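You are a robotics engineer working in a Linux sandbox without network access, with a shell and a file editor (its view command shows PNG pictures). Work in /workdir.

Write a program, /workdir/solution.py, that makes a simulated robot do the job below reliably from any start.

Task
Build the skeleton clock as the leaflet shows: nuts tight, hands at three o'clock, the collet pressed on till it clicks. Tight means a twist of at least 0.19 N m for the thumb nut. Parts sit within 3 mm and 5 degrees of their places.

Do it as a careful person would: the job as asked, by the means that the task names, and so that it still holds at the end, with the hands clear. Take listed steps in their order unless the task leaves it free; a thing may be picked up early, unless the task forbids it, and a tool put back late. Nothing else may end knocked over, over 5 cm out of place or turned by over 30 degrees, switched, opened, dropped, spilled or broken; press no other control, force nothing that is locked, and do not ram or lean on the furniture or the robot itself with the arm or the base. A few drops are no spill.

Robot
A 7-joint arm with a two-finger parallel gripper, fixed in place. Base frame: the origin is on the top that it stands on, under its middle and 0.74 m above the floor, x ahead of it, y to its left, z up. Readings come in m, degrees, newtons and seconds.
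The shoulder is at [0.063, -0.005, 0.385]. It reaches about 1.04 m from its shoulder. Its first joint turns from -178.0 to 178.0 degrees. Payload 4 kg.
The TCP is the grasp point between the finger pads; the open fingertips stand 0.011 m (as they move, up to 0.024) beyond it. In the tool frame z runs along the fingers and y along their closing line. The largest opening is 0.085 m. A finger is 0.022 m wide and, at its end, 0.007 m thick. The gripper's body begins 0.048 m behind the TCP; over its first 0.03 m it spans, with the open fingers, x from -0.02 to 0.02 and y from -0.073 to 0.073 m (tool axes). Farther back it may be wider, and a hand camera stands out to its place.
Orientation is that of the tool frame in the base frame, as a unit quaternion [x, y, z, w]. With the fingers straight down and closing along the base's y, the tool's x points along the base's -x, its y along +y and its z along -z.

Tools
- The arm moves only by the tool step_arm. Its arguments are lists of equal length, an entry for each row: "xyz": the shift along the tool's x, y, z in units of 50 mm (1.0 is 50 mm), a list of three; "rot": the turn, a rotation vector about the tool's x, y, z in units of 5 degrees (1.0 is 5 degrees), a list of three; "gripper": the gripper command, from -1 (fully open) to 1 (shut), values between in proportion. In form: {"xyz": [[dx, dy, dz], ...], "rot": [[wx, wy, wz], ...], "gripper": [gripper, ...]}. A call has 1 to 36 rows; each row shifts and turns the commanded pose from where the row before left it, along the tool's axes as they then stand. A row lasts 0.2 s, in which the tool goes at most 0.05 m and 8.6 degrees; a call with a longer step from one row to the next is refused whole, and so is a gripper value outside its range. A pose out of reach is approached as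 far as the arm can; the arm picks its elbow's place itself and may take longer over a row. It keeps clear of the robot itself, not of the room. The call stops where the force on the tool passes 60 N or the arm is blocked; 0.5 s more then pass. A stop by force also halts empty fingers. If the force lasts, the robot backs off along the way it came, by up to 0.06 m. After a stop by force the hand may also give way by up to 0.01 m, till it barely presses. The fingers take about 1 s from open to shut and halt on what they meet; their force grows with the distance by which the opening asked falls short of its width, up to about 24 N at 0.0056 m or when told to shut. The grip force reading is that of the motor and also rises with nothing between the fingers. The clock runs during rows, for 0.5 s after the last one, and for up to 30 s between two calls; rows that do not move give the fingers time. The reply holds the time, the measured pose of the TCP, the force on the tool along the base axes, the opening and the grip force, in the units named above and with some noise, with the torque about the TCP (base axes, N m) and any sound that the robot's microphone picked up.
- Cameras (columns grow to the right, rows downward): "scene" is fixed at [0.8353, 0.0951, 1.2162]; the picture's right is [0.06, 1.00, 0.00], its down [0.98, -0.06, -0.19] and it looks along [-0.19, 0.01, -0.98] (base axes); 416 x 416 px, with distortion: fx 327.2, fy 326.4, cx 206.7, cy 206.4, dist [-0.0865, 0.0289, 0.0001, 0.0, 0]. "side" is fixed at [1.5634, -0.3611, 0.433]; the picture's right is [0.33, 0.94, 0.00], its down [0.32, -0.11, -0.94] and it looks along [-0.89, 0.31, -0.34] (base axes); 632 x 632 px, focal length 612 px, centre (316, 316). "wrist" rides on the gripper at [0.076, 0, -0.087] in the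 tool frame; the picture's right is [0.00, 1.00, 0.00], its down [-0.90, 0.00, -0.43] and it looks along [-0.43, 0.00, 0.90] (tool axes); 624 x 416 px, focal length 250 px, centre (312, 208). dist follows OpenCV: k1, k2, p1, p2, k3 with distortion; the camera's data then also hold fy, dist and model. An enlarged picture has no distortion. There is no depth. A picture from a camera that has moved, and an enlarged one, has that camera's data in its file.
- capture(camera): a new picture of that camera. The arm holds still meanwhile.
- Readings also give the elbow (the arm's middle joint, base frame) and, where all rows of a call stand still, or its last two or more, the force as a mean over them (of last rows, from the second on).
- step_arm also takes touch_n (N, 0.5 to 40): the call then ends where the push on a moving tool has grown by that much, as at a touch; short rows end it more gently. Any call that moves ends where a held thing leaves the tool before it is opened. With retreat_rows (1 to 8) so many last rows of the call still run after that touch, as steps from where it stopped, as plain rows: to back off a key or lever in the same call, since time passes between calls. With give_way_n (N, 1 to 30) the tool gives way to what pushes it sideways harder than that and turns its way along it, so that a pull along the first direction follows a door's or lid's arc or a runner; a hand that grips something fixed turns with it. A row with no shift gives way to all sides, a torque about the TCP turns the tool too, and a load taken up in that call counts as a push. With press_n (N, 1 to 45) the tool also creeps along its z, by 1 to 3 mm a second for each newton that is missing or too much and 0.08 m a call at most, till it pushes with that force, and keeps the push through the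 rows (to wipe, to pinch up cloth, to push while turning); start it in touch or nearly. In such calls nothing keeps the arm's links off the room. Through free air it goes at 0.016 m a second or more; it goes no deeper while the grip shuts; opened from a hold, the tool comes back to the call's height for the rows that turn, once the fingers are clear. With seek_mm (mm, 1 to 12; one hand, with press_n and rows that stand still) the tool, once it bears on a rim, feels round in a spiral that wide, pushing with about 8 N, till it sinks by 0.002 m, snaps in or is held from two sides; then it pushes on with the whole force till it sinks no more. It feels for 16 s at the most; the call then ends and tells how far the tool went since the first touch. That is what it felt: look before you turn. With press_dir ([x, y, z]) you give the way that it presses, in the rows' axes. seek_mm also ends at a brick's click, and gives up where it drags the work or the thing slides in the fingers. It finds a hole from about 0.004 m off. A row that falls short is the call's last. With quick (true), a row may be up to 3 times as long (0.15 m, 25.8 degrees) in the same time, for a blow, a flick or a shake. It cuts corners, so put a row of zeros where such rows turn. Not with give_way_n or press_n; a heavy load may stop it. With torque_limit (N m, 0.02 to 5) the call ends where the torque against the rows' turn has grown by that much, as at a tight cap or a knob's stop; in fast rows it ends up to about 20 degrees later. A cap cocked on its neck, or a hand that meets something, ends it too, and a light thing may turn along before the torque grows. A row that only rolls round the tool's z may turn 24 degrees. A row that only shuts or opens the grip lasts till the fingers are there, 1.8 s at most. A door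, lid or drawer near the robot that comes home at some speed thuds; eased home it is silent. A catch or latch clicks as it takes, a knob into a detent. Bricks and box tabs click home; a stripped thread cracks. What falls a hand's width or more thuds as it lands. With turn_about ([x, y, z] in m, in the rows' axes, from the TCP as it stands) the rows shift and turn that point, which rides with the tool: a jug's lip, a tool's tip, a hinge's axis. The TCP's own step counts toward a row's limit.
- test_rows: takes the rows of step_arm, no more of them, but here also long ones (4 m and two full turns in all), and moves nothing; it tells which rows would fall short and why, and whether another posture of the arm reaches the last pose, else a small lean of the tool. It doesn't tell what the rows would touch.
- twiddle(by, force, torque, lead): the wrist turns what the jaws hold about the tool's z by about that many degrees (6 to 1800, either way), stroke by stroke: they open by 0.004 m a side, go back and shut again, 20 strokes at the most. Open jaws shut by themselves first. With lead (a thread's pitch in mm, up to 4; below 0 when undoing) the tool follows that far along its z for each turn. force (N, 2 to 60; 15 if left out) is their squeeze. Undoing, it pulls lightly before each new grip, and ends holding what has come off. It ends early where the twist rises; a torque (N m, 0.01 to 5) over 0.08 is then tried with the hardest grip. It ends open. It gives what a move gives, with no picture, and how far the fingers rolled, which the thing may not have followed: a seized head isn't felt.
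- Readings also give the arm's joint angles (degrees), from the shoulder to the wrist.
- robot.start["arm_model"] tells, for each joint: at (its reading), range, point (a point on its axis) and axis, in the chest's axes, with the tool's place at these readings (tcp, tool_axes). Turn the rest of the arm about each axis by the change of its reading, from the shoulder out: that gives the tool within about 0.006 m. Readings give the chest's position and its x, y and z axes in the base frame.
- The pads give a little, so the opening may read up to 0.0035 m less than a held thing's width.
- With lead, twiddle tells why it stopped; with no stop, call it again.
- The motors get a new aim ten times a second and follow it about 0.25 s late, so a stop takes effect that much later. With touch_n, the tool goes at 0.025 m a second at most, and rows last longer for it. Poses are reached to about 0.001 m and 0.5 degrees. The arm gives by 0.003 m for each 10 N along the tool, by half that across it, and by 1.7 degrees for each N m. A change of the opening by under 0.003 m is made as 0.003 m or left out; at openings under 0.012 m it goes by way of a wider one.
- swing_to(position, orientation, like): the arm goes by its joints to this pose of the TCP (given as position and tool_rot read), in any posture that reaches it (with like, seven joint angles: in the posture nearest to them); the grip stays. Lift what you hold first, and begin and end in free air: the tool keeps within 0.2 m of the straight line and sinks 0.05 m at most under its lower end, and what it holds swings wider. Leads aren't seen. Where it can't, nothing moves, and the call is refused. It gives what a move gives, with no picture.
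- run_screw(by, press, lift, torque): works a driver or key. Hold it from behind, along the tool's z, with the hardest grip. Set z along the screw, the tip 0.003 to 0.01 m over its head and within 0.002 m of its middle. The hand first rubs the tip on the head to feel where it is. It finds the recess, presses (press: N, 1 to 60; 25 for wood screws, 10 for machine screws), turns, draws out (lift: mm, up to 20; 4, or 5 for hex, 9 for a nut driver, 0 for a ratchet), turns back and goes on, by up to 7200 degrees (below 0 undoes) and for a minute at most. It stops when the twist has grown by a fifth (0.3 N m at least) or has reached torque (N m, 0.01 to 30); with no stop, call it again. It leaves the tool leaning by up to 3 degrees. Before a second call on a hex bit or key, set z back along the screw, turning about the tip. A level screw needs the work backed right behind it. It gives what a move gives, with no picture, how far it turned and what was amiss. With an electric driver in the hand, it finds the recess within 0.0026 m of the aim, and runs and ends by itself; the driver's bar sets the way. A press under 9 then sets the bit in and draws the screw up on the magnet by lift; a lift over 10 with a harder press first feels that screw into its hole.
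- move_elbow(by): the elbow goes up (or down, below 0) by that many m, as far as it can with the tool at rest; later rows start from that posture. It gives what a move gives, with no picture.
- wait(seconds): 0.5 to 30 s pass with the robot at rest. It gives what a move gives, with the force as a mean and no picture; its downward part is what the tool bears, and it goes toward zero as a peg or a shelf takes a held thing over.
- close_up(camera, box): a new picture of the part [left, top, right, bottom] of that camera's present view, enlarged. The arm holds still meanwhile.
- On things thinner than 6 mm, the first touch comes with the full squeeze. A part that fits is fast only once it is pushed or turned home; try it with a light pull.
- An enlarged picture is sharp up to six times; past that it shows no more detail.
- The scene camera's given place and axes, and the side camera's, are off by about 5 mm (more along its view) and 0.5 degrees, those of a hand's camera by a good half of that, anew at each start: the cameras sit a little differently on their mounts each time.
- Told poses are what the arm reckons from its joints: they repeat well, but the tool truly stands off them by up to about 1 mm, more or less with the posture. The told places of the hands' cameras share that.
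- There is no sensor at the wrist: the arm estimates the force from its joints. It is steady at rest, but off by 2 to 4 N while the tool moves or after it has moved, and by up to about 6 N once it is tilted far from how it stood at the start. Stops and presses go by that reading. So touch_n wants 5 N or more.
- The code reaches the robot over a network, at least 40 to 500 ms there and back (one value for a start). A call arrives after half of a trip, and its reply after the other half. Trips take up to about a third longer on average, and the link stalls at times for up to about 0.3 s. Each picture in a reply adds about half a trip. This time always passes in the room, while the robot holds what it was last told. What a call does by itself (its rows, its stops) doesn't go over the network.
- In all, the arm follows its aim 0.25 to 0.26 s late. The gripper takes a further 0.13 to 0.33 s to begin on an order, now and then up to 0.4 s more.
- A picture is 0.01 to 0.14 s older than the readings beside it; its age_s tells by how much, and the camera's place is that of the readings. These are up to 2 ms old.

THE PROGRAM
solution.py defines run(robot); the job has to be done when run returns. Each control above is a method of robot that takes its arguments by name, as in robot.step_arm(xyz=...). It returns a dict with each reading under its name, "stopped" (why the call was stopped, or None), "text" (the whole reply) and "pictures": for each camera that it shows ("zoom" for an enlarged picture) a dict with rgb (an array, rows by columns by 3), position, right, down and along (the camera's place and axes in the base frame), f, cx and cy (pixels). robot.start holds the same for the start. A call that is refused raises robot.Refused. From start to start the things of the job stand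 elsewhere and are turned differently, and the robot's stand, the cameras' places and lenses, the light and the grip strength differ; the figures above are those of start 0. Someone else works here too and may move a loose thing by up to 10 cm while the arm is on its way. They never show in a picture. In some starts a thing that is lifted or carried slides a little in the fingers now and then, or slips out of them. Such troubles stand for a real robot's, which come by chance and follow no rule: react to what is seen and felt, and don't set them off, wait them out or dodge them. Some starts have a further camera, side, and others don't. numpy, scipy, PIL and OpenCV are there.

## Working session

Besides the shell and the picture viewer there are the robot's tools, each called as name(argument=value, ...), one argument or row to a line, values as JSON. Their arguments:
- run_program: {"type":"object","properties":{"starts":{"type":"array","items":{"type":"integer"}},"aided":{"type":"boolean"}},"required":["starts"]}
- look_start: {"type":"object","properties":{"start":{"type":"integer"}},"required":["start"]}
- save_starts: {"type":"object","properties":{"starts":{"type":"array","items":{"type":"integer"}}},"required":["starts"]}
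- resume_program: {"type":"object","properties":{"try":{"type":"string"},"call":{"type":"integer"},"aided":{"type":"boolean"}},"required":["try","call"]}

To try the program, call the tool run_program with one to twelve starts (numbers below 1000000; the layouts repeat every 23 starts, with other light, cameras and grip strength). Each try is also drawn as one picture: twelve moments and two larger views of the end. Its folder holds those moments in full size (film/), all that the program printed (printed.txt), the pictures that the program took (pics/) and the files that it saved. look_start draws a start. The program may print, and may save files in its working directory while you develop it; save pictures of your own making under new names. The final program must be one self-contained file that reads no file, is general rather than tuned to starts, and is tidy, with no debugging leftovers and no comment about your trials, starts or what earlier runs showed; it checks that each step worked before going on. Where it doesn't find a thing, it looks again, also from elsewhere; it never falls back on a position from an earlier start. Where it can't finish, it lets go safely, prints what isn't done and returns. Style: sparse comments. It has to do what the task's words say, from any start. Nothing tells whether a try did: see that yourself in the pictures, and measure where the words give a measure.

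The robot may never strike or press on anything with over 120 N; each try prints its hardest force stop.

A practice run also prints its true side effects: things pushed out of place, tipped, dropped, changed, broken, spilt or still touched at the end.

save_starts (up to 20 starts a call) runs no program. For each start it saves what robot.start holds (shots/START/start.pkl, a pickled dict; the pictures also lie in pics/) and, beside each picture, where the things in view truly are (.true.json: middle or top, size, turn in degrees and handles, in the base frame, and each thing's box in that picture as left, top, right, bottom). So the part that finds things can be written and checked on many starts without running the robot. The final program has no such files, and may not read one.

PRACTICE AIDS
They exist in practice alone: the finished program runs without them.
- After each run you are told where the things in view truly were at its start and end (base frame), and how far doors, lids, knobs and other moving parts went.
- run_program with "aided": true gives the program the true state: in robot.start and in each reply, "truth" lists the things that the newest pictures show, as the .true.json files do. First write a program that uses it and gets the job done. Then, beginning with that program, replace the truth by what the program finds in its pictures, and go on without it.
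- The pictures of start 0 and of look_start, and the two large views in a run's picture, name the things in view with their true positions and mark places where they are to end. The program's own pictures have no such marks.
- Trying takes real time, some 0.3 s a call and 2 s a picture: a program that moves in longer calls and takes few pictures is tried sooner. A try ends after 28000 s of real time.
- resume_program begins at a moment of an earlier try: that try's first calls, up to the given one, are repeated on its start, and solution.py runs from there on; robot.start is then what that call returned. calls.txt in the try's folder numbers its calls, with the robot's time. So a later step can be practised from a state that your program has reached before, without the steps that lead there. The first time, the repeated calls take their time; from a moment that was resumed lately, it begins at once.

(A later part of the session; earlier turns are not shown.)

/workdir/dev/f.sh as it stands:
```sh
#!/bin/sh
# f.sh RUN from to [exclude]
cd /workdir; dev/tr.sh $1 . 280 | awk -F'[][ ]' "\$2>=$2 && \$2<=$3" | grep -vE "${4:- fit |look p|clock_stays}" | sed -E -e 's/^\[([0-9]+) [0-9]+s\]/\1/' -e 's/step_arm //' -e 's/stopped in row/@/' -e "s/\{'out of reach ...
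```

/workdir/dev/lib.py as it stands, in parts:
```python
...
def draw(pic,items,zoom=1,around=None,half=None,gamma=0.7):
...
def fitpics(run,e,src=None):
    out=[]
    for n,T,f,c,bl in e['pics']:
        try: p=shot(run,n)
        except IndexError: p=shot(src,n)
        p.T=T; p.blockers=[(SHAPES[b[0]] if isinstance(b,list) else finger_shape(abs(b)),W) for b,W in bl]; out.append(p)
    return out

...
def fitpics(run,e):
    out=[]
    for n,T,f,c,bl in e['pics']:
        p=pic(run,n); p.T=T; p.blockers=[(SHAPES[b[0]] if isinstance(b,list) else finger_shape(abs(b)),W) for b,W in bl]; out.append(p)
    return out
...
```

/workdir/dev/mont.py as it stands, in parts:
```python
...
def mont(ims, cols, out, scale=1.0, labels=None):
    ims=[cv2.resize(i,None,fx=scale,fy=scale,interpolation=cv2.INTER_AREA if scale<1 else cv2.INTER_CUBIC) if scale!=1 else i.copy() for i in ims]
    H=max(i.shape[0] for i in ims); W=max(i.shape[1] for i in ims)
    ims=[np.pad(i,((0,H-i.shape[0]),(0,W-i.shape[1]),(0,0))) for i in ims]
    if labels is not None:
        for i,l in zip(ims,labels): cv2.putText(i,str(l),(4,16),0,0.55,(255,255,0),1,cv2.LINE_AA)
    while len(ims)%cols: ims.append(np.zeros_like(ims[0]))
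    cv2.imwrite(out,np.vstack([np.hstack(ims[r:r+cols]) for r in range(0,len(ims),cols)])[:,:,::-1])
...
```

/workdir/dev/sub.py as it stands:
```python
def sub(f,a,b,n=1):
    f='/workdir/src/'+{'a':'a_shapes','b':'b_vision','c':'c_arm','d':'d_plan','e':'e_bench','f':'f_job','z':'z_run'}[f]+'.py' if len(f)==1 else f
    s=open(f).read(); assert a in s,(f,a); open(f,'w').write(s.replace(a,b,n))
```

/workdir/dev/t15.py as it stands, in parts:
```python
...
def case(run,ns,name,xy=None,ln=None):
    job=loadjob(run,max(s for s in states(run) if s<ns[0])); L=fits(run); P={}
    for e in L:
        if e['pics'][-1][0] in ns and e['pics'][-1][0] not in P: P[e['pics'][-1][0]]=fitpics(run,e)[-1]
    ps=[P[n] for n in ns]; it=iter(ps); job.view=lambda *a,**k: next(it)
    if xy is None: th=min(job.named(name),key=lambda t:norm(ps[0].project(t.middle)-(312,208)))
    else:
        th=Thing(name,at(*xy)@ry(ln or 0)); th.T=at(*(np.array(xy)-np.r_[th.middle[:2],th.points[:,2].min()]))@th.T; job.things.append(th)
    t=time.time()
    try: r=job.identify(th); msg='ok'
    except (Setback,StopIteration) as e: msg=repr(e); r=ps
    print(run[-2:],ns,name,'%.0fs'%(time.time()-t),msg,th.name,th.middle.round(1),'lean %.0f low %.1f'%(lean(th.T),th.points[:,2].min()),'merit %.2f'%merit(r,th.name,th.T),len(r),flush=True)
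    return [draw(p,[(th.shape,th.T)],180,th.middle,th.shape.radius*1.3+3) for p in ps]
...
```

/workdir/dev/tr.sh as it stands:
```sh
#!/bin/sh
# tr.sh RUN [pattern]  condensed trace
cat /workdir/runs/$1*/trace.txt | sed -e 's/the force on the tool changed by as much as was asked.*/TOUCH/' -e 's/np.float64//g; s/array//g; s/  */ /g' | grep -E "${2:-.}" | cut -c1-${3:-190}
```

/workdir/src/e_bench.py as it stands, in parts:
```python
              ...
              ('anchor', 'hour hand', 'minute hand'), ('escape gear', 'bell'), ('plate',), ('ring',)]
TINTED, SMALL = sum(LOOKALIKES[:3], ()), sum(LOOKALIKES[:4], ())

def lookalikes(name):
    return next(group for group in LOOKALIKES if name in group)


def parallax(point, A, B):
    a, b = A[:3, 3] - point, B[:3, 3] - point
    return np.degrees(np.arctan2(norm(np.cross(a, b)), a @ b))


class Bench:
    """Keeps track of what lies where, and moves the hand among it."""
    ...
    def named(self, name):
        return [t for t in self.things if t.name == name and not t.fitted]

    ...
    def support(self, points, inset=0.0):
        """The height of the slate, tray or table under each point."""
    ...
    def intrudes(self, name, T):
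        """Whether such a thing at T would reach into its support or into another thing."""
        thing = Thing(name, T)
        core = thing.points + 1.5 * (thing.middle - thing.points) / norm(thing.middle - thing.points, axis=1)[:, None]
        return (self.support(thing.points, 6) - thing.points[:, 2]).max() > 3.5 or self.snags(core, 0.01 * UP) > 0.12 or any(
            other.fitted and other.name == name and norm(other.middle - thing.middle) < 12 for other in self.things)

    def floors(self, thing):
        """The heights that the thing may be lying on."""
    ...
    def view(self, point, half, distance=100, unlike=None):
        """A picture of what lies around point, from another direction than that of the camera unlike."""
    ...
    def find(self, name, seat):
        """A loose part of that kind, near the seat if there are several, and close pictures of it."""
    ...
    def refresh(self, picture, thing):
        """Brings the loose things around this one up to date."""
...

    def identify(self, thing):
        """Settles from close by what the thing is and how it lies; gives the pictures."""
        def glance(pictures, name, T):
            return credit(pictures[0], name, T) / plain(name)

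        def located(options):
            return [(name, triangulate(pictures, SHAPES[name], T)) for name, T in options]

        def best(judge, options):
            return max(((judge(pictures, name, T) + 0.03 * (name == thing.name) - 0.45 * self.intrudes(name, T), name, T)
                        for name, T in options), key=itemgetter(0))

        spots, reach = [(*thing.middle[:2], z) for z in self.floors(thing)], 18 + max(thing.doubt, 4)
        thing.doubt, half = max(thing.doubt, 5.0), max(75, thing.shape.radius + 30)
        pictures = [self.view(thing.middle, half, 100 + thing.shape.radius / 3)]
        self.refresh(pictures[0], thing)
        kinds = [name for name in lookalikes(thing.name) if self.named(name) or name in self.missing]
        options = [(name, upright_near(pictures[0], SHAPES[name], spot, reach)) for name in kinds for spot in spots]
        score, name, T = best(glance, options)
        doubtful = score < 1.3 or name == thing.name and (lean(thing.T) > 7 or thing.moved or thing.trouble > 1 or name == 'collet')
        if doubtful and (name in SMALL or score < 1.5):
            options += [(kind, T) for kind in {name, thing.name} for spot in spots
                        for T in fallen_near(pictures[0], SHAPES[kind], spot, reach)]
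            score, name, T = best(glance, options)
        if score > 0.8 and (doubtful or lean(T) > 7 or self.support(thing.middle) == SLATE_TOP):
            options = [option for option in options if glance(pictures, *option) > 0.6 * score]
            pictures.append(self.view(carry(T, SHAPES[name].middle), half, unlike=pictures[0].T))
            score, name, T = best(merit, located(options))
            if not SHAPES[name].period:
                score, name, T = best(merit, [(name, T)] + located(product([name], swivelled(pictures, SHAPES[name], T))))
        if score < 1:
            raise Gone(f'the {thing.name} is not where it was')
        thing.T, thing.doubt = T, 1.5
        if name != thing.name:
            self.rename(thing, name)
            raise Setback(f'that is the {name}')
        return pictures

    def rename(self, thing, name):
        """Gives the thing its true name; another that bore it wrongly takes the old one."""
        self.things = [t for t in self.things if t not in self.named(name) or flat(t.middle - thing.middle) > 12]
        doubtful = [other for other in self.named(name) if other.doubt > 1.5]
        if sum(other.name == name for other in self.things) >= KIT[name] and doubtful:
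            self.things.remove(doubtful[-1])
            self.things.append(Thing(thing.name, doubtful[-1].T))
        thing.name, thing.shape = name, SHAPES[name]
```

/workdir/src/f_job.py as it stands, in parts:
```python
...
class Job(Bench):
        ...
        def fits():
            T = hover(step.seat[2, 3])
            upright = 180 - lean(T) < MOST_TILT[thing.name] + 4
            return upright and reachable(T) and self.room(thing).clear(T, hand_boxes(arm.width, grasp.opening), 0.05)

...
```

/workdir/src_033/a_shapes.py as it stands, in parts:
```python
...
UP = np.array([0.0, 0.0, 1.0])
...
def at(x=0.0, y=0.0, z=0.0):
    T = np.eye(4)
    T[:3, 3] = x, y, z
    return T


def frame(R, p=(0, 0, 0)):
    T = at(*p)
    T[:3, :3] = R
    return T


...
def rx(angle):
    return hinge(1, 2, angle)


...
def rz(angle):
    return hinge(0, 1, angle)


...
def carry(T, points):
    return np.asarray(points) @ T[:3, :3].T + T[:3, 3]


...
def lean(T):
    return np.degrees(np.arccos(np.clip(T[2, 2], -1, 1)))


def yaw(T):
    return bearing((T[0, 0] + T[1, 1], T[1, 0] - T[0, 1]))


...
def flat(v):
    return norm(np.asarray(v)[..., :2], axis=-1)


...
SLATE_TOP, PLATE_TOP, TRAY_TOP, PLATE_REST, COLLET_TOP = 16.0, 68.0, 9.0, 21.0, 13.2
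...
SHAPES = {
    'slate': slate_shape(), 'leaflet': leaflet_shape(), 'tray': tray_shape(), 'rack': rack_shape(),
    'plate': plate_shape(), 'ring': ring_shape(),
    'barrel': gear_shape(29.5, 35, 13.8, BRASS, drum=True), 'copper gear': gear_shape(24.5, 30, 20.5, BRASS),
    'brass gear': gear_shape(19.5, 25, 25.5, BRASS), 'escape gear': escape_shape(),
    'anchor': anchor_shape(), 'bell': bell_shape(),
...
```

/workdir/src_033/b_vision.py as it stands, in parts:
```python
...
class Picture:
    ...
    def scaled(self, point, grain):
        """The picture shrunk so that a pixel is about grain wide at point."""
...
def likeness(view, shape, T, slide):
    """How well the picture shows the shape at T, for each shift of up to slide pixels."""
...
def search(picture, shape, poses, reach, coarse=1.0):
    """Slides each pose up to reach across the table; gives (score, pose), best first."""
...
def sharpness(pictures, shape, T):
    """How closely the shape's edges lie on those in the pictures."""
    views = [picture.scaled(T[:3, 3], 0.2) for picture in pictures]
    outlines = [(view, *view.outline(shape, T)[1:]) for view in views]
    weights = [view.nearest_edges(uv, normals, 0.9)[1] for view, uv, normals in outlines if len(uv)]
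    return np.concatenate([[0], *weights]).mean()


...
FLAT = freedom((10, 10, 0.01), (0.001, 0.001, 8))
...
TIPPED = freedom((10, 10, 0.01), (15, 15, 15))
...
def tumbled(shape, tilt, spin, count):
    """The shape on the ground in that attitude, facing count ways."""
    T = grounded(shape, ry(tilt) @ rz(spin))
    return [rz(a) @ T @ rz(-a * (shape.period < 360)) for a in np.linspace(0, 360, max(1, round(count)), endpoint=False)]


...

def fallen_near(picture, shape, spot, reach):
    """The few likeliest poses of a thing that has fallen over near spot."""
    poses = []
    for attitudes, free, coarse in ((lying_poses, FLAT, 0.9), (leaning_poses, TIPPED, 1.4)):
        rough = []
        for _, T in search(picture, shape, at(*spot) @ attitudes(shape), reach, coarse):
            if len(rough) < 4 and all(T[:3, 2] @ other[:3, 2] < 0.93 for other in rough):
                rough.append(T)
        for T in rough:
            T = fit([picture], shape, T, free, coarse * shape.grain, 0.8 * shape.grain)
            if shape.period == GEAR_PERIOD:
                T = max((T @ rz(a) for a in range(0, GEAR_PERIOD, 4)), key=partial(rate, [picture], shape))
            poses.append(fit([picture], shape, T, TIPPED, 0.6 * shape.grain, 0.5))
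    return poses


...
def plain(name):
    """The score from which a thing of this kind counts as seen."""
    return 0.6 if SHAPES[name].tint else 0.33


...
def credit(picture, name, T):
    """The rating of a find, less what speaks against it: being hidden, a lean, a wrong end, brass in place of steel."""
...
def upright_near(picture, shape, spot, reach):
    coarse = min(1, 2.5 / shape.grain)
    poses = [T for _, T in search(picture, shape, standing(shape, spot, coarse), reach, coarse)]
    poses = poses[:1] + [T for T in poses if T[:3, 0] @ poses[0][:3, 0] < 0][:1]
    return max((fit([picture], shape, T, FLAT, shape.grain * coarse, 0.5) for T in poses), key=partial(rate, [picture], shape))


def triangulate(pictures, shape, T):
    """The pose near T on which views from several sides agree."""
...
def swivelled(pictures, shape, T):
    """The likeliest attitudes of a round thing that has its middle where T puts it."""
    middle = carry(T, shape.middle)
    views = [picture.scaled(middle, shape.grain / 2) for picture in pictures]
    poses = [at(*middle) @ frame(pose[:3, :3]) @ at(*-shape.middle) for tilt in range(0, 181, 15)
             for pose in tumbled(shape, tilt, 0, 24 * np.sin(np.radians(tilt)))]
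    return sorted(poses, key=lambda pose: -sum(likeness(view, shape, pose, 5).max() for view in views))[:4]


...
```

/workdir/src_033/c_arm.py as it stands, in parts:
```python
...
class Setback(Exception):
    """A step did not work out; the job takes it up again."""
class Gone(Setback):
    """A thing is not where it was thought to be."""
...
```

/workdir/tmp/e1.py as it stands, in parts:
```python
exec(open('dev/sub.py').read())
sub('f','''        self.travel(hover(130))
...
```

```bash
cd /workdir; cat > tmp/t3.py <<'EOF'
__name__='x'; exec(open('dev/t15.py').read())
_m=merit
def merit(ps,name,T):
    r=_m(ps,name,T); print('   merit',name,carry(T,SHAPES[name].middle).round(0),'lean %.0f yaw %.0f'%(lean(T),yaw(T)),'%.2f'%r,[round(float(credit(p,name,T)),2) for p in ps],'sh %.2f'%sharpness(ps,SHAPES[name],T)); return r
_i=Bench.intrudes
def intr(s,name,T):
    r=_i(s,name,T)
    if r: print('   intrudes',name,carry(T,SHAPES[name].middle).round(0),'%.0f'%lean(T))
    return r
Bench.intrudes=intr
ims=case('033_start104',(497,499),'minute hand')+case('033_start103',(547,550),'hour hand')
mont(ims,4,'tmp/m.png',2)
EOF
python3 tmp/t3.py
```

```text
   intrudes minute hand [541. -20.  80.] 0
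   intrudes minute hand [541. -20.  80.] 0
   intrudes minute hand [512. -43.  21.] 106
   intrudes minute hand [522. -67.  23.] 44
   intrudes minute hand [516. -38.  24.] 160
   intrudes minute hand [510. -37.  34.] 113
   intrudes minute hand [514. -39.  33.] 149
   intrudes minute hand [511. -38.  27.] 161
   intrudes minute hand [528. -41.  77.] 168
   intrudes minute hand [522. -37.  80.] 77
   merit minute hand [518. -18.  88.] lean 53 yaw 93 0.86 [0.58, 0.93] sh 0.35
   merit minute hand [528. -38.  83.] lean 169 yaw -106 0.82 [0.67, 0.43] sh 0.44
   merit minute hand [516. -18.  84.] lean 100 yaw 93 0.71 [0.65, 0.69] sh 0.22
   merit minute hand [517. -17.  82.] lean 139 yaw 105 0.82 [0.74, 0.74] sh 0.28
   merit minute hand [528. -35.  76.] lean 106 yaw 98 0.69 [0.41, 0.59] sh 0.34
   merit minute hand [519. -20.  86.] lean 74 yaw 119 0.65 [0.65, 0.41] sh 0.29
   merit minute hand [518. -20.  80.] lean 127 yaw 146 0.72 [0.66, 0.52] sh 0.30
   merit minute hand [531. -40.  84.] lean 11 yaw 152 1.11 [0.75, 0.84] sh 0.51
04 (497, 499) minute hand 22s Gone('the minute hand is not where it was') minute hand [530.5 -39.7  83.8] lean 11 low 74.8 merit 1.11 2
   intrudes hour hand [504. -32.  27.] 85
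   intrudes hour hand [497. -51.  27.] 92
   intrudes hour hand [505. -32.  27.] 95
   intrudes hour hand [498. -51.  28.] 93
   intrudes hour hand [496. -53.  27.] 80
   intrudes hour hand [505. -34.  28.] 95
   intrudes hour hand [509. -30.  25.] 118
   merit hour hand [508. -67. 111.] lean 14 yaw 160 0.79 [0.85, 0.37] sh 0.41
   merit minute hand [501. -75. 105.] lean 3 yaw 150 0.60 [0.61, 0.29] sh 0.31
   merit hour hand [507. -65. 104.] lean 159 yaw 136 0.81 [0.96, 0.34] sh 0.42
   merit hour hand [508. -68. 111.] lean 31 yaw 164 0.78 [0.78, 0.45] sh 0.37
   merit hour hand [506. -67. 111.] lean 23 yaw 162 0.72 [0.78, 0.37] sh 0.36
   merit hour hand [508. -68. 112.] lean 19 yaw 160 0.80 [0.85, 0.44] sh 0.38
   merit hour hand [506. -66. 106.] lean 154 yaw 145 0.86 [0.97, 0.38] sh 0.44
   merit hour hand [508. -67. 112.] lean 15 yaw 161 0.80 [0.85, 0.39] sh 0.40
   merit hour hand [507. -65. 104.] lean 165 yaw 136 0.79 [0.93, 0.32] sh 0.42
   merit hour hand [500. -57. 100.] lean 136 yaw -7 0.84 [0.54, 0.56] sh 0.42
03 (547, 550) hour hand 14s Gone('the hour hand is not where it was') hour hand [500.1 -57.1  99.7] lean 136 low 90.1 merit 0.84 2
```

View /workdir/tmp/m.png

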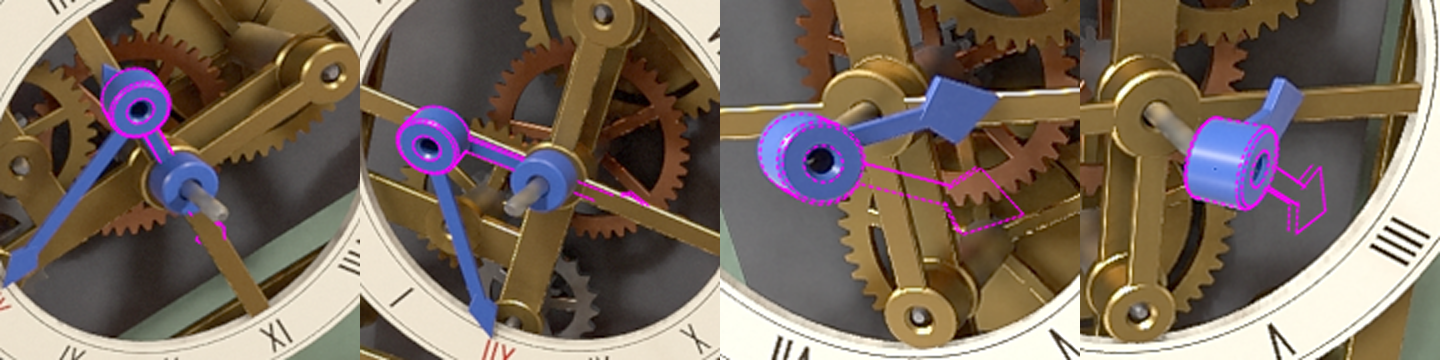

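```bash
cd /workdir; cat > tmp/e2.py <<'EOF'
exec(open('dev/sub.py').read())
sub('b','''    """The likeliest attitudes of a round thing that has its middle where T puts it."""
    middle = carry(T, shape.middle)
    views = [picture.scaled(middle, shape.grain / 2) for picture in pictures]
    poses = [at(*middle) @ frame(pose[:3, :3]) @ at(*-shape.middle) for tilt in range(0, 181, 15)
             for pose in tumbled(shape, tilt, 0, 24 * np.sin(np.radians(tilt)))]
    return sorted(''','''    """The likeliest attitudes of a thing that has the middle of its hub where T puts it."""
    hub = shape.middle * UP
    views = [picture.scaled(carry(T, hub), shape.grain / 2) for picture in pictures]
    if shape.period:
        turns = [T @ rx(over + tilt) @ rz(spin) @ rx(nod) for over, tilt, spin, nod
                 in product((0, 180), [0], range(0, shape.period, 4), (-16, -8, 0, 8, 16))]
    else:
        turns = [pose for tilt in range(0, 181, 15) for pose in tumbled(shape, tilt, 0, 24 * np.sin(np.radians(tilt)))]
    poses = [frame(turn[:3, :3], carry(T, hub)) @ at(*-hub) for turn in turns]
    return sorted(''')
sub('b','''T @ rx(over + tilt) @ rz(spin) @ rx(nod) for over, tilt, spin, nod
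                 in product((0, 180), [0], range(0, shape.period, 4), (-16, -8, 0, 8, 16))]''','''T @ rx(over) @ rz(spin) @ rx(nod)
                 for over, spin, nod in product((0, 180), range(0, shape.period, 4), range(-16, 17, 8))]''')
sub('e','''            if not SHAPES[name].period:
''','''            if name in SMALL:
''')
sub('e','''        score, name, T = best(glance, options)
        doubtful =''','''        options += [(thing.name, thing.T)] * (thing.trouble > 1)
        score, name, T = best(glance, options)
        doubtful =''')
EOF
python3 tmp/e2.py; python3 tmp/t3.py | grep -v intrudes | awk '/^0/{print p4"\n"p3"\n"p2"\n"p1; print} {p4=p3;p3=p2;p2=p1;p1=$0}'
```

```text
   merit minute hand [517. -16.  82.] lean 169 yaw -59 1.49 [1.13, 1.14] sh 0.63
   merit minute hand [517. -16.  82.] lean 169 yaw -58 1.49 [1.13, 1.14] sh 0.63
   merit minute hand [517. -16.  82.] lean 169 yaw -59 1.49 [1.13, 1.14] sh 0.63
   merit minute hand [517. -16.  82.] lean 169 yaw -59 1.49 [1.13, 1.14] sh 0.63
04 (497, 499) minute hand 32s ok minute hand [516.6 -15.5  81.8] lean 169 low 80.6 merit 1.49 2
   merit hour hand [506. -66. 106.] lean 154 yaw 145 0.86 [0.96, 0.38] sh 0.44
   merit hour hand [508. -68. 113.] lean 24 yaw 160 0.79 [0.85, 0.43] sh 0.38
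   merit hour hand [506. -67. 107.] lean 152 yaw 147 0.87 [0.97, 0.4] sh 0.44
   merit hour hand [500. -57. 100.] lean 136 yaw -7 0.84 [0.54, 0.56] sh 0.42
03 (547, 550) hour hand 21s Gone('the hour hand is not where it was') hour hand [500.1 -57.1  99.7] lean 136 low 90.1 merit 0.84 2
```

View /workdir/tmp/m.png

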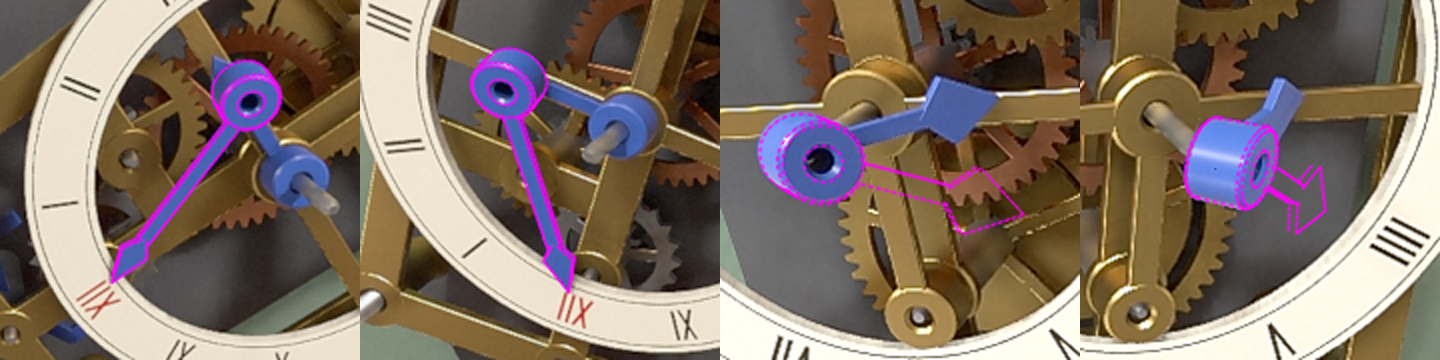

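```bash
cd /workdir; cat > tmp/e3.py <<'EOF'
exec(open('dev/sub.py').read())
s=open('src/e_bench.py').read()
a=s.index('    def identify(self'); b=s.index('    def rename(')
new='''    def identify(self, thing):
        """Settles from close by what the thing is and how it lies; gives the pictures."""
        def glance(pictures, name, T):
            return credit(pictures[0], name, T) / plain(name)

        def ranked(judge, options):
            finds = [Find(judge(pictures, name, T) + 0.03 * (name == thing.name) - 0.45 * self.intrudes(name, T), name, T)
                     for name, T in options]
            return sorted(finds, key=lambda find: -find.score)

        def located(options):
            return ranked(merit, [(name, triangulate(pictures, SHAPES[name], T)) for name, T in options])

        spots, reach = [(*thing.middle[:2], z) for z in self.floors(thing)], 18 + max(thing.doubt, 4)
        thing.doubt, half = max(thing.doubt, 5.0), max(75, thing.shape.radius + 30)
        pictures = [self.view(thing.middle, half, 100 + thing.shape.radius / 3)]
        self.refresh(pictures[0], thing)
        kinds = [name for name in lookalikes(thing.name) if self.named(name) or name in self.missing]
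        options = [(name, upright_near(pictures[0], SHAPES[name], spot, reach)) for name in kinds for spot in spots]
        options += [(thing.name, thing.T)] * (thing.trouble > 1)
        score, name, T = ranked(glance, options)[0]
        disturbed = lean(thing.T) > 7 or thing.moved or thing.trouble > 1
        doubtful = score < 1.3 or name == thing.name and (disturbed or name == 'collet')
        if doubtful and (name in SMALL or score < 1.5):
            options += [(kind, T) for kind in {name, thing.name} for spot in spots
                        for T in fallen_near(pictures[0], SHAPES[kind], spot, reach)]
            score, name, T = ranked(glance, options)[0]
        if score > 0.8 and (doubtful or lean(T) > 7 or self.support(thing.middle) == SLATE_TOP):
            options = [option for option in options if glance(pictures, *option) > 0.55 * score]
            pictures.append(self.view(carry(T, SHAPES[name].middle), half, unlike=pictures[0].T))
            finds = located(options)
            for _, name, T in finds[:1 if finds[0].score > 1.25 else 3]:
                finds += located(product([name], swivelled(pictures, SHAPES[name], T))) if name in SMALL else []
            score, name, T = max(finds, key=itemgetter(0))
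        if score < 1:
            raise Gone(f'the {thing.name} is not where it was')
        thing.T, thing.doubt = T, 1.5
        if name != thing.name:
            self.rename(thing, name)
            raise Setback(f'that is the {name}')
        return pictures

'''
open('src/e_bench.py','w').write(s[:a]+new+s[b:])
sub('e',"TINTED, SMALL = sum(","Find = namedtuple('Find', 'score name T')\nTINTED, SMALL = sum(")
sub('dev/t15.py',"    t=time.time()\n","    th.trouble+=1; t=time.time()\n")
EOF
python3 tmp/e3.py; python3 tmp/t3.py | grep -v intrudes | awk '/^0/{print p4"\n"p3"\n"p2"\n"p1; print} {p4=p3;p3=p2;p2=p1;p1=$0}'
```

```text
   merit minute hand [517. -16.  82.] lean 169 yaw -58 1.49 [1.13, 1.14] sh 0.63
   merit minute hand [517. -16.  82.] lean 169 yaw -59 1.49 [1.13, 1.14] sh 0.63
   merit minute hand [517. -16.  82.] lean 169 yaw -59 1.49 [1.13, 1.14] sh 0.63
   merit minute hand [517. -16.  82.] lean 169 yaw -59 1.49 [1.13, 1.14] sh 0.63
04 (497, 499) minute hand 59s ok minute hand [516.6 -15.5  81.8] lean 169 low 80.6 merit 1.49 2
   merit hour hand [506. -67. 108.] lean 153 yaw 153 0.86 [0.95, 0.42] sh 0.43
   merit hour hand [508. -68. 113.] lean 21 yaw 160 0.79 [0.82, 0.44] sh 0.38
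   merit hour hand [508. -68. 113.] lean 21 yaw 160 0.81 [0.82, 0.45] sh 0.39
   merit hour hand [500. -57. 100.] lean 136 yaw -7 0.84 [0.54, 0.56] sh 0.42
03 (547, 550) hour hand 41s Gone('the hour hand is not where it was') hour hand [500.1 -57.1  99.7] lean 136 low 90.1 merit 0.84 2
```

```bash
cd /workdir; dev/f.sh 033_start100 284 420 'fit |clock_stays|look p|move_elbow| \[-?[0-9. -]+\] F ' 170 | head -60; echo; dev/f.sh 033_start104 320 350 'fit |clock_stays|look p|move_elbow' 170
```

```text
287 identified 8s bell [465.9 -0.5 38.5] lean 137 0.67 2
287 grasp 10.7s cost 156.7 [ 0.7 411.9 53.2 -49.7 15. -29. ] -> [ 18.5 446.6 37.4 28.3 -32.1 0. ] hold at [-7. 0. -2.] ASIDE
289 SETBACK the views of the bell disagree
289 STEP bell cpu 165
294 SETBACK the bell is not where it was
296 discover 2s fallen bell:0.49@467,31 
300 SETBACK the bell is not where it was
310 overview p310
310 discover 3s fallen bell:0.47/139@155,-222 
314 SETBACK the bell is not where it was
316 SETBACK the bell is not where it was
320 SETBACK the bell is not where it was
324 SETBACK the bell is not where it was
326 SETBACK the bell is not where it was
330 SETBACK the bell is not where it was
341 overview p341
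341 discover 4s fallen bell:0.34/121@341,607 
345 SETBACK the bell is not where it was
350 SETBACK the bell is not where it was
352 SETBACK the bell is not where it was
356 SETBACK the bell is not where it was
360 SETBACK the bell is not where it was
370 overview p370
370 discover 3s fallen bell:0.46/139@155,-222 
374 SETBACK the bell is not where it was
376 SETBACK the bell is not where it was
380 SETBACK the bell is not where it was
384 SETBACK the bell is not where it was
386 SETBACK the bell is not where it was
390 SETBACK the bell is not where it was
392 discover 2s fallen bell:0.49/99@570,-174 
396 SETBACK the bell is not where it was
398 discover 2s fallen bell:0.51@467,30 
402 identified 3s bell [461.3 4.3 25.8] lean 25 0.80 2
402 grasp 1.8s cost 18.5 [ -0.4 399. 71.5 72.2 10. -0. ] -> [ 4.5 420.9 80.7 8.2 -15.3 0. ] hold at [-7. 0. -2.] 
404 grasp 1.7s cost 18.2 [ -0.5 399.1 72. 73.2 10. -0. ] -> [ 4.5 420.9 80.6 9. -15.5 0. ] hold at [-7. -0. -2.] 
417 gauged bell [-0.6 0.8 -3.2] [-1.8 -4.1 0.9] 0.70 SLID 

320 seating [ 1.5 -2.8 1.6] [-1.1 -2.2 0. ] drift [ 1.6 -0.1]
321 10 [396.5 -62.5 140.1] F [0.1 1. 0.4] w 60.0 [-15 32 -6 126 8 22 6] 
323 11 [416.2 127.9 134.4] F [-1.5 -0.8 1.4] w 60.0 [ 17 35 -3 119 4 25 -17] 
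324 SETBACK the bell is not where it was
325 7 [386.2 107.3 190.3] F [-1.1 1. 0. ] w 60.0 [ 16 25 -3 123 3 32 -17] 
326 discover 5s fallen bell:0.40@419,-23 
327 8 [410.1 68.3 139.6] F [-1.1 -2.5 2. ] w 60.0 [ 10 33 -1 123 1 24 -15] 
329 10 [ 402. -101.6 130.3] F [-1.8 -0.6 -0.8] w 60.0 [-19 35 -4 123 6 22 8] 
330 identified 3s bell [421.7 -18. 16. ] lean 0 0.69 2
330 grasp 6.7s cost 20.9 [ -2.4 357.8 63.8 -30.4 -5. -0. ] -> [ 3.8 341.2 83.7 -3.4 -4.9 -0. ] hold at [ 7. -0. -2.] 
331 11 [419.6 -15.6 94.5] F [-0.5 -0.4 -0.1] w 34.0 [ -3 42 2 119 -9 24 -20] 
332 grasp 7.1s cost 20.1 [ -2.5 357.7 63.8 -30.4 -5. -0. ] -> [ 3.8 341.2 83.7 -3.4 -4.9 -0. ] hold at [ 7. -0. -2.] 
333 3 [417.6 -15.2 76.4] F [-0.1 -0.9 1.2] w 20.7 [ -3 44 2 120 -10 21 -19] 
334 3 [419. -14.6 75.2] F [-1.3 -1.3 0.1] w 20.7 [ -3 44 2 119 -10 21 -19] 
335 3 [418. -14.8 76. ] F [-0.5 -1.6 -0.7] w 20.7 [ -4 44 1 120 -10 21 -19] 
336 3 [417.9 -14.7 75.9] F [-0.8 -0.5 -0.5] w 20.7 [ -3 44 2 120 -10 21 -19] 
337 4 T [417.3 -14.7 63.5] F [ 0.2 -1.4 -0.2] w 20.7 [ -4 46 1 120 -10 19 -19] 
338 1 [417.5 -14.7 63.7] F [ 1.2 -2.1 0. ] w 14.1 [ -4 46 1 120 -10 19 -19] 
339 3 [417. -14.5 85.9] F [-1.9 0.2 -2.3] w 14.1 [ -3 43 2 120 -10 22 -19] 
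340 15 [400.9 23.1 129.9] F [ 0.7 0.1 -0.8] w 14.1 [ 2 36 -2 121 3 28 -6] 
342 gauged bell [ 0.3 0.3 -1.8] [ -0.2 -27.9 -0.1] 0.72 SLID 
343 25 [691.2 142.5 84.5] F [ 0.2 -1.2 -0.9] w 14.1 [11 55 -2 90 6 12 -5] 
344 gauged bell [-0.1 -0.2 0.3] [ 0. -0.2 0. ] 0.83 
345 3 [691.1 142.3 75.5] F [-0.7 -1. -0.2] w 14.1 [11 56 -2 90 6 12 -5] 
346 3 [691.1 142.6 75.3] F [-1.6 -1.1 0.4] w 14.1 [11 56 -2 90 6 12 -5] 
347 16 T [691.7 142.4 62.9] F [-0.6 -0.2 -1.8] w 14.1 [11 58 -2 89 6 10 -5] @ 6: TOUCH
348 13 T [691.3 142.6 62.6] F [-0.9 -1.6 -1. ] w 14.1 [11 58 -2 90 6 9 -5] @ 3: TOUCH
348 SETBACK no rest for the bell here
348 STEP bell held cpu 191
349 36 [ 309.7 -308.7 179.4] F [-0.3 -2.1 0.9] w 14.1 [-50 26 2 137 6 -6 -6] 
350 17 [ 208.8 -417. 79.3] F [-0.8 -1.4 -0.1] w 14.1 [-68 46 3 131 6 -20 -6] 
```

```bash
cd /workdir; cat > tmp/e4.py <<'EOF'
exec(open('dev/sub.py').read())
sub('e','''            for _, name, T in finds[:1 if finds[0].score > 1.25 else 3]:
''','''            for _, name, T in islice(distinct(finds), 1 if finds[0].score > 1.25 else 3):
''')
sub('e','''def parallax(''','''def distinct(finds):
    """The finds whose axes differ from those of all before them."""
    for i, find in enumerate(finds):
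        if all(abs(find.T[:3, 2] @ other.T[:3, 2]) < 0.94 or other.name != find.name for other in finds[:i]):
            yield find


def parallax(''')
EOF
python3 tmp/e4.py; python3 tmp/t3.py | grep -v intrudes | tail -32
```

```text
   merit minute hand [518. -19.  88.] lean 56 yaw 94 0.88 [0.62, 0.91] sh 0.36
   merit minute hand [516. -17.  86.] lean 57 yaw 93 0.83 [0.51, 0.81] sh 0.39
   merit minute hand [517. -18.  84.] lean 139 yaw 117 0.97 [0.92, 0.75] sh 0.38
   merit minute hand [518. -18.  84.] lean 142 yaw 136 0.91 [0.9, 0.7] sh 0.35
   merit minute hand [516. -15.  88.] lean 30 yaw 84 0.92 [1.01, 0.6] sh 0.38
   merit minute hand [517. -16.  82.] lean 169 yaw -122 1.42 [1.11, 1.12] sh 0.58
   merit minute hand [517. -16.  82.] lean 169 yaw -59 1.49 [1.13, 1.14] sh 0.63
04 (497, 499) minute hand 62s ok minute hand [516.6 -15.5  81.8] lean 169 low 80.6 merit 1.49 2
   merit hour hand [508. -67. 111.] lean 14 yaw 160 0.79 [0.85, 0.37] sh 0.41
   merit minute hand [501. -75. 105.] lean 3 yaw 150 0.60 [0.61, 0.29] sh 0.31
   merit hour hand [507. -65. 104.] lean 159 yaw 136 0.81 [0.96, 0.34] sh 0.42
   merit hour hand [508. -68. 111.] lean 31 yaw 164 0.78 [0.78, 0.45] sh 0.37
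   merit hour hand [506. -67. 111.] lean 23 yaw 162 0.72 [0.78, 0.37] sh 0.36
   merit hour hand [503. -66. 107.] lean 103 yaw 132 0.80 [0.64, 0.53] sh 0.37
   merit hour hand [508. -68. 112.] lean 19 yaw 160 0.80 [0.85, 0.44] sh 0.38
   merit hour hand [506. -66. 106.] lean 154 yaw 145 0.86 [0.97, 0.38] sh 0.44
   merit hour hand [508. -67. 112.] lean 15 yaw 161 0.80 [0.85, 0.39] sh 0.40
   merit hour hand [507. -65. 104.] lean 165 yaw 136 0.79 [0.93, 0.32] sh 0.42
   merit hour hand [506. -67. 107.] lean 151 yaw 150 0.85 [0.96, 0.38] sh 0.44
   merit hour hand [506. -66. 106.] lean 154 yaw 145 0.86 [0.96, 0.38] sh 0.44
   merit hour hand [508. -68. 113.] lean 24 yaw 160 0.79 [0.85, 0.43] sh 0.38
   merit hour hand [506. -67. 107.] lean 152 yaw 147 0.87 [0.97, 0.4] sh 0.44
   merit hour hand [508. -68. 113.] lean 21 yaw 160 0.81 [0.82, 0.45] sh 0.39
   merit hour hand [506. -67. 108.] lean 153 yaw 153 0.86 [0.95, 0.42] sh 0.43
   merit hour hand [508. -68. 113.] lean 21 yaw 160 0.79 [0.82, 0.44] sh 0.38
   merit hour hand [508. -68. 113.] lean 21 yaw 160 0.81 [0.82, 0.45] sh 0.39
   merit hour hand [512. -57.  95.] lean 82 yaw -140 0.85 [0.6, 0.72] sh 0.38
   merit hour hand [513. -54.  94.] lean 84 yaw -129 0.86 [0.63, 0.69] sh 0.38
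   merit hour hand [512. -56.  94.] lean 83 yaw -136 0.88 [0.6, 0.74] sh 0.40
   merit hour hand [512. -57.  95.] lean 82 yaw -141 0.85 [0.6, 0.71] sh 0.37
   merit hour hand [500. -57. 100.] lean 136 yaw -7 0.84 [0.54, 0.56] sh 0.42
03 (547, 550) hour hand 46s Gone('the hour hand is not where it was') hour hand [500.1 -57.1  99.7] lean 136 low 90.1 merit 0.84 2
```

```bash
cd /workdir; sed -i 's/> 0.55 \* score\]/> 0.5 * score]/' src/e_bench.py; sed -i "s/ims=case('033_start104',(497,499),'minute hand')+case('033_start103',(547,550),'hour hand')/ims=case('033_start103',(540,542),'hour hand')+case('033_start103',(547,550),'hour hand')/" tmp/t3.py; python3 tmp/t3.py | grep -v intrudes | awk '/^0/{print p4"\n"p3"\n"p2"\n"p1; print} {p4=p3;p3=p2;p2=p1;p1=$0}'
```

```text
   merit hour hand [446. -63.  60.] lean 49 yaw 82 0.42 [0.39, -0.06] sh 0.34
   merit hour hand [456. -60.  70.] lean 39 yaw 84 0.39 [0.41, 0.03] sh 0.28
   merit hour hand [456. -60.  73.] lean 42 yaw 90 0.40 [0.38, 0.07] sh 0.27
   merit hour hand [506. -63.  98.] lean 45 yaw 148 1.47 [1.01, 1.12] sh 0.68
03 (540, 542) hour hand 66s ok hour hand [506.4 -63.   98.4] lean 45 low 79.5 merit 1.47 2
   merit hour hand [506. -67. 108.] lean 153 yaw 153 0.86 [0.95, 0.42] sh 0.43
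   merit hour hand [508. -68. 113.] lean 21 yaw 160 0.79 [0.82, 0.44] sh 0.38
   merit hour hand [508. -68. 113.] lean 21 yaw 160 0.81 [0.82, 0.45] sh 0.39
   merit hour hand [507. -63.  99.] lean 45 yaw 148 1.44 [1.12, 0.99] sh 0.65
03 (547, 550) hour hand 51s ok hour hand [506.6 -63.2  98.7] lean 45 low 79.8 merit 1.44 2
```

```bash
cd /workdir; ls runs/033_start100/v2[89]*.pkl runs/033_start100/v30*.pkl | sed 's/.*\/v//' | tr '\n' ' '; cat > tmp/t3.py <<'EOF'
__name__='x'; exec(open('dev/t15.py').read())
_m=merit
def merit(ps,name,T):
    r=_m(ps,name,T); print('   merit',name,carry(T,SHAPES[name].middle).round(0),'lean %.0f'%lean(T),'%.2f'%r,[round(float(credit(p,name,T)),2) for p in ps],'sh %.2f'%sharpness(ps,SHAPES[name],T)); return r
L=fits('033_start100'); T=[e for e in L if e['who']=='triangulate' and e['pics'][-1][0]==404][-1]['T']; ims=[]
print(carry(T,SHAPES['bell'].middle))
for ns in ((285,287),(292,294),(298,300),(400,402)):
    ps=[fitpics('033_start100',[e for e in L if e['pics'][-1][0]==n][0])[-1] for n in ns]; merit(ps,'bell',triangulate(ps,SHAPES['bell'],T))
    ims+=[draw(p,[(SHAPES['bell'],T)],300,carry(T,SHAPES['bell'].middle),55) for p in ps]
mont(ims,4,'tmp/m.png',1)
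print(); case('033_start100',(285,287),'bell')
EOF
python3 tmp/t3.py
```

```text
281.pkl 283.pkl 285.pkl 287.pkl 289.pkl 292.pkl 294.pkl 296.pkl 298.pkl 300.pkl [459.51  -1.66  38.91]
   merit bell [460.  -2.  39.] lean 26 1.47 [0.6, 0.69] sh 0.62
   merit bell [460.  -2.  39.] lean 25 1.34 [0.55, 0.64] sh 0.55
   merit bell [460.  -2.  39.] lean 26 1.40 [0.57, 0.67] sh 0.58
   merit bell [460.  -1.  39.] lean 25 1.43 [0.67, 0.57] sh 0.61

   merit bell [461.   2.  44.] lean 0 0.59 [0.23, 0.34] sh 0.24
   merit bell [460.  13.  19.] lean 134 0.67 [0.55, 0.27] sh 0.22
   merit bell [448.   2.  24.] lean 132 0.59 [0.37, 0.27] sh 0.19
   merit bell [447.  13.   7.] lean 133 0.81 [0.49, 0.28] sh 0.36
   merit bell [462.   5.  20.] lean 172 1.11 [0.63, 0.55] sh 0.34
   merit bell [459.   7.  16.] lean 164 1.04 [0.79, 0.43] sh 0.34
   merit bell [458.   2.  30.] lean 144 0.84 [0.43, 0.37] sh 0.32
   merit bell [461.   3.  21.] lean 180 1.03 [0.61, 0.51] sh 0.32
   merit bell [447.  15.   3.] lean 132 0.66 [0.29, 0.21] sh 0.33
   merit bell [467.   5.  46.] lean 116 0.32 [0.3, 0.02] sh 0.19
   merit bell [457.   2.  28.] lean 138 0.99 [0.67, 0.48] sh 0.29
   merit bell [460.  13.  19.] lean 134 0.71 [0.53, 0.28] sh 0.25
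   merit bell [451.   5.  29.] lean 121 0.74 [0.43, 0.36] sh 0.24
   merit bell [461.   6.  19.] lean 160 0.96 [0.74, 0.43] sh 0.29
   merit bell [456.   2.  27.] lean 142 0.91 [0.67, 0.44] sh 0.25
   merit bell [492.  19.  76.] lean 114 0.20 [0.09, -0.01] sh 0.16
   merit bell [474.   2.  88.] lean 106 0.15 [0.33, -0.19] sh 0.20
   merit bell [492.  -5.  92.] lean 149 -0.07 [0.24, -0.37] sh 0.19
   merit bell [495.  14.  87.] lean 124 -0.14 [0.13, -0.36] sh 0.15
   merit bell [457.   1.  28.] lean 137 1.00 [0.69, 0.47] sh 0.31
   merit bell [456.  -2.  23.] lean 148 0.78 [0.49, 0.38] sh 0.23
   merit bell [456.   2.  25.] lean 147 0.82 [0.61, 0.35] sh 0.26
   merit bell [453.  -1.  25.] lean 135 0.84 [0.56, 0.43] sh 0.23
   merit bell [461.   6.  18.] lean 167 1.20 [0.74, 0.6] sh 0.35
   merit bell [461.   3.  22.] lean 180 1.01 [0.57, 0.51] sh 0.31
   merit bell [461.   5.  18.] lean 170 1.14 [0.69, 0.61] sh 0.31
   merit bell [462.   7.  21.] lean 151 0.93 [0.64, 0.42] sh 0.30
   merit bell [465.   3.  50.] lean 30 0.44 [0.17, 0.19] sh 0.20
   merit bell [467.   6.  38.] lean 150 0.53 [0.22, 0.25] sh 0.22
   merit bell [469.   6.  38.] lean 58 0.52 [0.18, 0.33] sh 0.23
   merit bell [467.   5.  49.] lean 28 0.31 [0.11, 0.07] sh 0.19
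   merit bell [457.   1.  28.] lean 137 1.00 [0.69, 0.47] sh 0.31
00 (285, 287) bell 22s ok bell [456.7   1.4  28.3] lean 137 low 13.7 merit 1.00 2
```

View /workdir/tmp/m.png

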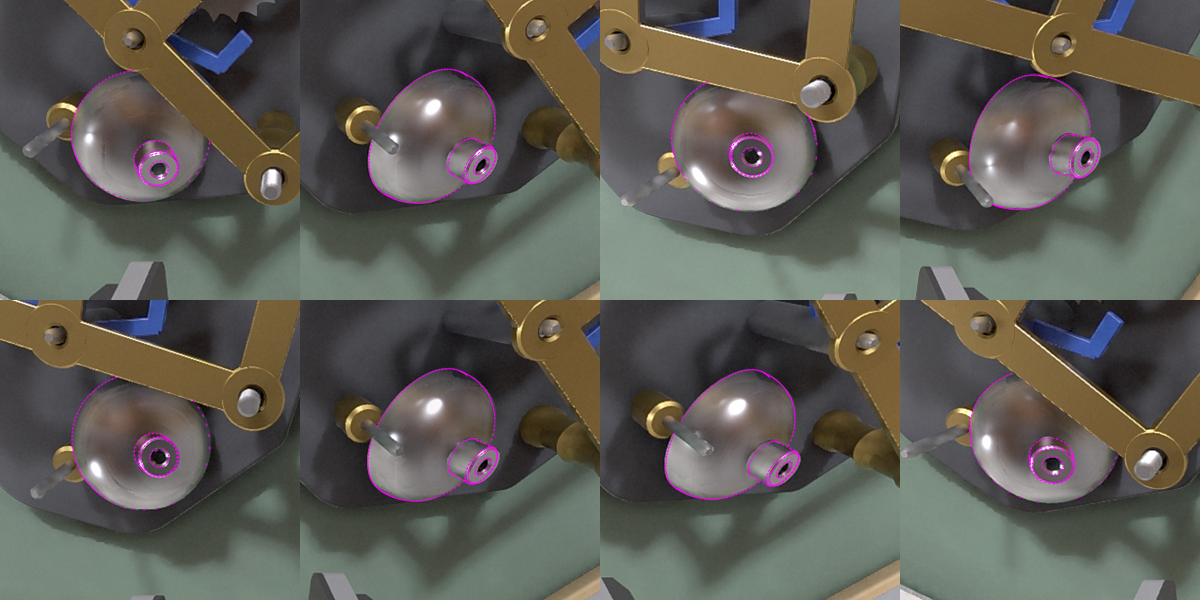

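```bash
cd /workdir; cat > tmp/e5.py <<'EOF'
exec(open('dev/sub.py').read())
sub('b','''def fallen_near(picture, shape, spot, reach):
    """The few likeliest poses of a thing that has fallen over near spot."""
    poses = []
    for attitudes, free, coarse in ((lying_poses, FLAT, 0.9), (leaning_poses, TIPPED, 1.4)):
        rough = []
        for _, T in search(picture, shape, at(*spot) @ attitudes(shape), reach, coarse):
            if len(rough) < 4 and all(T[:3, 2] @ other[:3, 2] < 0.93 for other in rough):
                rough.append(T)
        for T in rough:
''','''def varied(poses, count):
    """The first few poses whose axes differ, and among them one of each way up."""
    chosen = []
    for T in poses:
        room = len(chosen) < count or all(T[2, 2] * other[2, 2] < -0.05 for other in chosen)
        if room and all(T[:3, 2] @ other[:3, 2] < 0.93 for other in chosen):
            chosen.append(T)
    return chosen


def fallen_near(picture, shape, spot, reach):
    """The few likeliest poses of a thing that has fallen over near spot."""
    poses = []
    for attitudes, free, coarse in ((lying_poses, FLAT, 0.9), (leaning_poses, TIPPED, 1.4)):
        for T in varied([T for _, T in search(picture, shape, at(*spot) @ attitudes(shape), reach, coarse)], 4):
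''')
sub('b','''    hub = shape.middle * UP
''','''    widest = shape.cloud[flat(shape.cloud) > 0.97 * flat(shape.cloud).max(), 2]
    hub = UP * (shape.middle[2] if shape.period else widest.mean())
''')
sub('b','''    return sorted(poses, key=lambda pose: -sum(likeness(view, shape, pose, 5).max() for view in views))[:4]''',
'''    return varied(sorted(poses, key=lambda pose: -sum(likeness(view, shape, pose, 5).max() for view in views)), 3)''')
EOF
python3 tmp/e5.py; cat > tmp/t3.py <<'EOF'
__name__='x'; exec(open('dev/t15.py').read())
ims=case('033_start100',(285,287),'bell')+case('033_start100',(292,294),'bell')+case('033_start100',(298,300),'bell',(467,31,16))
ims+=case('033_start104',(497,499),'minute hand')+case('033_start103',(540,542),'hour hand')+case('033_start104',(322,324),'bell')
mont(ims,6,'tmp/m.png',1)
EOF
python3 tmp/t3.py; cat tmp/bl.py dev/t20.py | head -40
```

```text
00 (285, 287) bell 21s ok bell [456.7   1.4  28.4] lean 137 low 13.9 merit 1.00 2
00 (292, 294) bell 20s ok bell [459.4  -2.   38.8] lean 27 low 15.2 merit 1.24 2
00 (298, 300) bell 16s Gone('the bell is not where it was') bell [467.  31.  30.] lean 0 low 16.0 merit 0.17 2
04 (497, 499) minute hand 50s ok minute hand [516.6 -15.5  81.8] lean 169 low 80.6 merit 1.48 2
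03 (540, 542) hour hand 45s ok hour hand [506.4 -63.   98.4] lean 45 low 79.5 merit 1.47 2
04 (322, 324) bell 12s ok bell [421.5 -18.   30.3] lean 0 low 16.3 merit 1.45 2
exec(open('/workdir/dev/t15.py').read().split("if __name__")[0])
ims=[]
for c in [('031_start34',(329,331),'bell',(542,-39,50)),('032_start104',(290,292),'nut'),('032_start104',(294,296),'nut'),('032_start105',(514,516),'nut',(350,-261,9),90),('032_start107',(280,282),'bell',(506,63,16),171)]:
    ims+=case(*c)
mont(ims,4,'/workdir/tmp/m.png',1,['']*len(ims))
exec(open('/workdir/dev/t15.py').read().split("if __name__")[0])
R='028_start'; ims=[]
for c in [('029_start27',(406,408),'collet'),(R+'70',(482,484),'collet'),(R+'70',(505,507),'collet'),(R+'70',(551,553),'collet'),(R+'56',(444,446),'nut',(239,-391,9),71),(R+'56',(448,450),'nut'),(R+'56',(488,490),'nut'),(R+'56',(420,422),'nut',(668,-127,68))]:
    ims+=case(*c)
mont(ims,8,'/workdir/tmp/m.png',1,['']*len(ims))
```

```bash
cd /workdir; cat > tmp/e6.py <<'EOF'
exec(open('dev/sub.py').read())
sub('b','''    views = [picture.scaled(carry(T, hub), shape.grain / 2) for picture in pictures]
''','')
sub('b','''    return varied(sorted(poses, key=lambda pose: -sum(likeness(view, shape, pose, 5).max() for view in views)), 3)''',
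'''    reach = 2.5 if shape.period else shape.radius / 2.5
    scores = [sum(search(picture, shape, [pose], reach, 0.55)[0][0] for picture in pictures) for pose in poses]
    return varied(np.array(poses)[np.argsort(scores)[::-1]], 3)''')
EOF
python3 tmp/e6.py; (python3 tmp/t3.py > tmp/o1.txt &  python3 tmp/bl.py > tmp/o2.txt; python3 dev/t20.py >> tmp/o2.txt; wait); cat tmp/o1.txt tmp/o2.txt
```

```text
00 (285, 287) bell 15s ok bell [459.5  -1.9  39.3] lean 27 low 15.7 merit 1.41 2
00 (292, 294) bell 13s ok bell [459.4  -2.   38.8] lean 27 low 15.2 merit 1.24 2
00 (298, 300) bell 14s Gone('the bell is not where it was') bell [467.  31.  30.] lean 0 low 16.0 merit 0.17 2
04 (497, 499) minute hand 57s ok minute hand [516.6 -15.5  81.8] lean 169 low 80.6 merit 1.48 2
03 (540, 542) hour hand 46s ok hour hand [506.4 -63.   98.4] lean 45 low 79.5 merit 1.47 2
04 (322, 324) bell 16s ok bell [421.5 -18.   30.3] lean 0 low 16.3 merit 1.45 2
34 (329, 331) bell 17s ok bell [542.4 -39.2  62.8] lean 163 low 47.8 merit 0.99 2
04 (290, 292) nut 11s ok nut [423.5 -51.9  73.8] lean 0 low 67.9 merit 1.12 2
04 (294, 296) nut 10s ok nut [423.4 -52.2  73.9] lean 0 low 68.0 merit 1.12 2
05 (514, 516) nut 7s ok nut [ 351.  -262.4   19. ] lean 105 low 5.6 merit 1.01 2
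07 (280, 282) bell 14s Gone('the bell is not where it was') bell [506.   63.   30.5] lean 171 low 16.0 merit 0.24 2
27 (406, 408) collet 4s ok collet [ 433.5 -355.5    6.9] lean 90 low -0.0 merit 1.51 2
70 (482, 484) collet 2s ok collet [ 479.8 -357.8    6.7] lean 180 low 0.1 merit 1.49 2
70 (505, 507) collet 3s ok collet [ 281.  -460.3    6.2] lean 89 low -0.8 merit 1.50 2
70 (551, 553) collet 3s ok collet [ 584.4 -236.6    5.9] lean 90 low -0.9 merit 1.46 2
56 (444, 446) nut 4s ok nut [ 234.6 -387.8   19. ] lean 81 low 6.4 merit 1.01 2
56 (448, 450) nut 5s Gone('the nut is not where it was') nut [ 237.2 -378.8    5.9] lean 99 low -7.2 merit 0.78 2
56 (488, 490) nut 6s ok nut [ 215.3 -603.1   22.9] lean 105 low 9.6 merit 0.98 2
56 (420, 422) nut 12s Gone('the nut is not where it was') nut [ 668.  -127.    73.8] lean 0 low 68.0 merit 0.84 2
```

```bash
cd /workdir; cat > tmp/t3.py <<'EOF'
__name__='x'; exec(open('dev/t15.py').read())
R='028_start'; ims=[]
for c in [('031_start34',(329,331),'bell',(542,-39,50)),('032_start105',(514,516),'nut',(350,-261,9),90),(R+'56',(444,446),'nut',(239,-391,9),71),(R+'56',(448,450),'nut'),(R+'56',(488,490),'nut'),(R+'56',(420,422),'nut',(668,-127,68))]:
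    ims+=case(*c)
mont(ims,6,'tmp/m.png',1)
EOF
python3 tmp/t3.py >/dev/null; grep -h "identified" runs/03[0-3]_*/trace.txt | awk '$NF==2{print $(NF-1)}' | sort -n | awk '{a[NR]=$1}END{print NR,a[1],a[int(NR*.05)],a[int(NR*.5)]}'
```

```text
203 0.53 0.67 1.00
```

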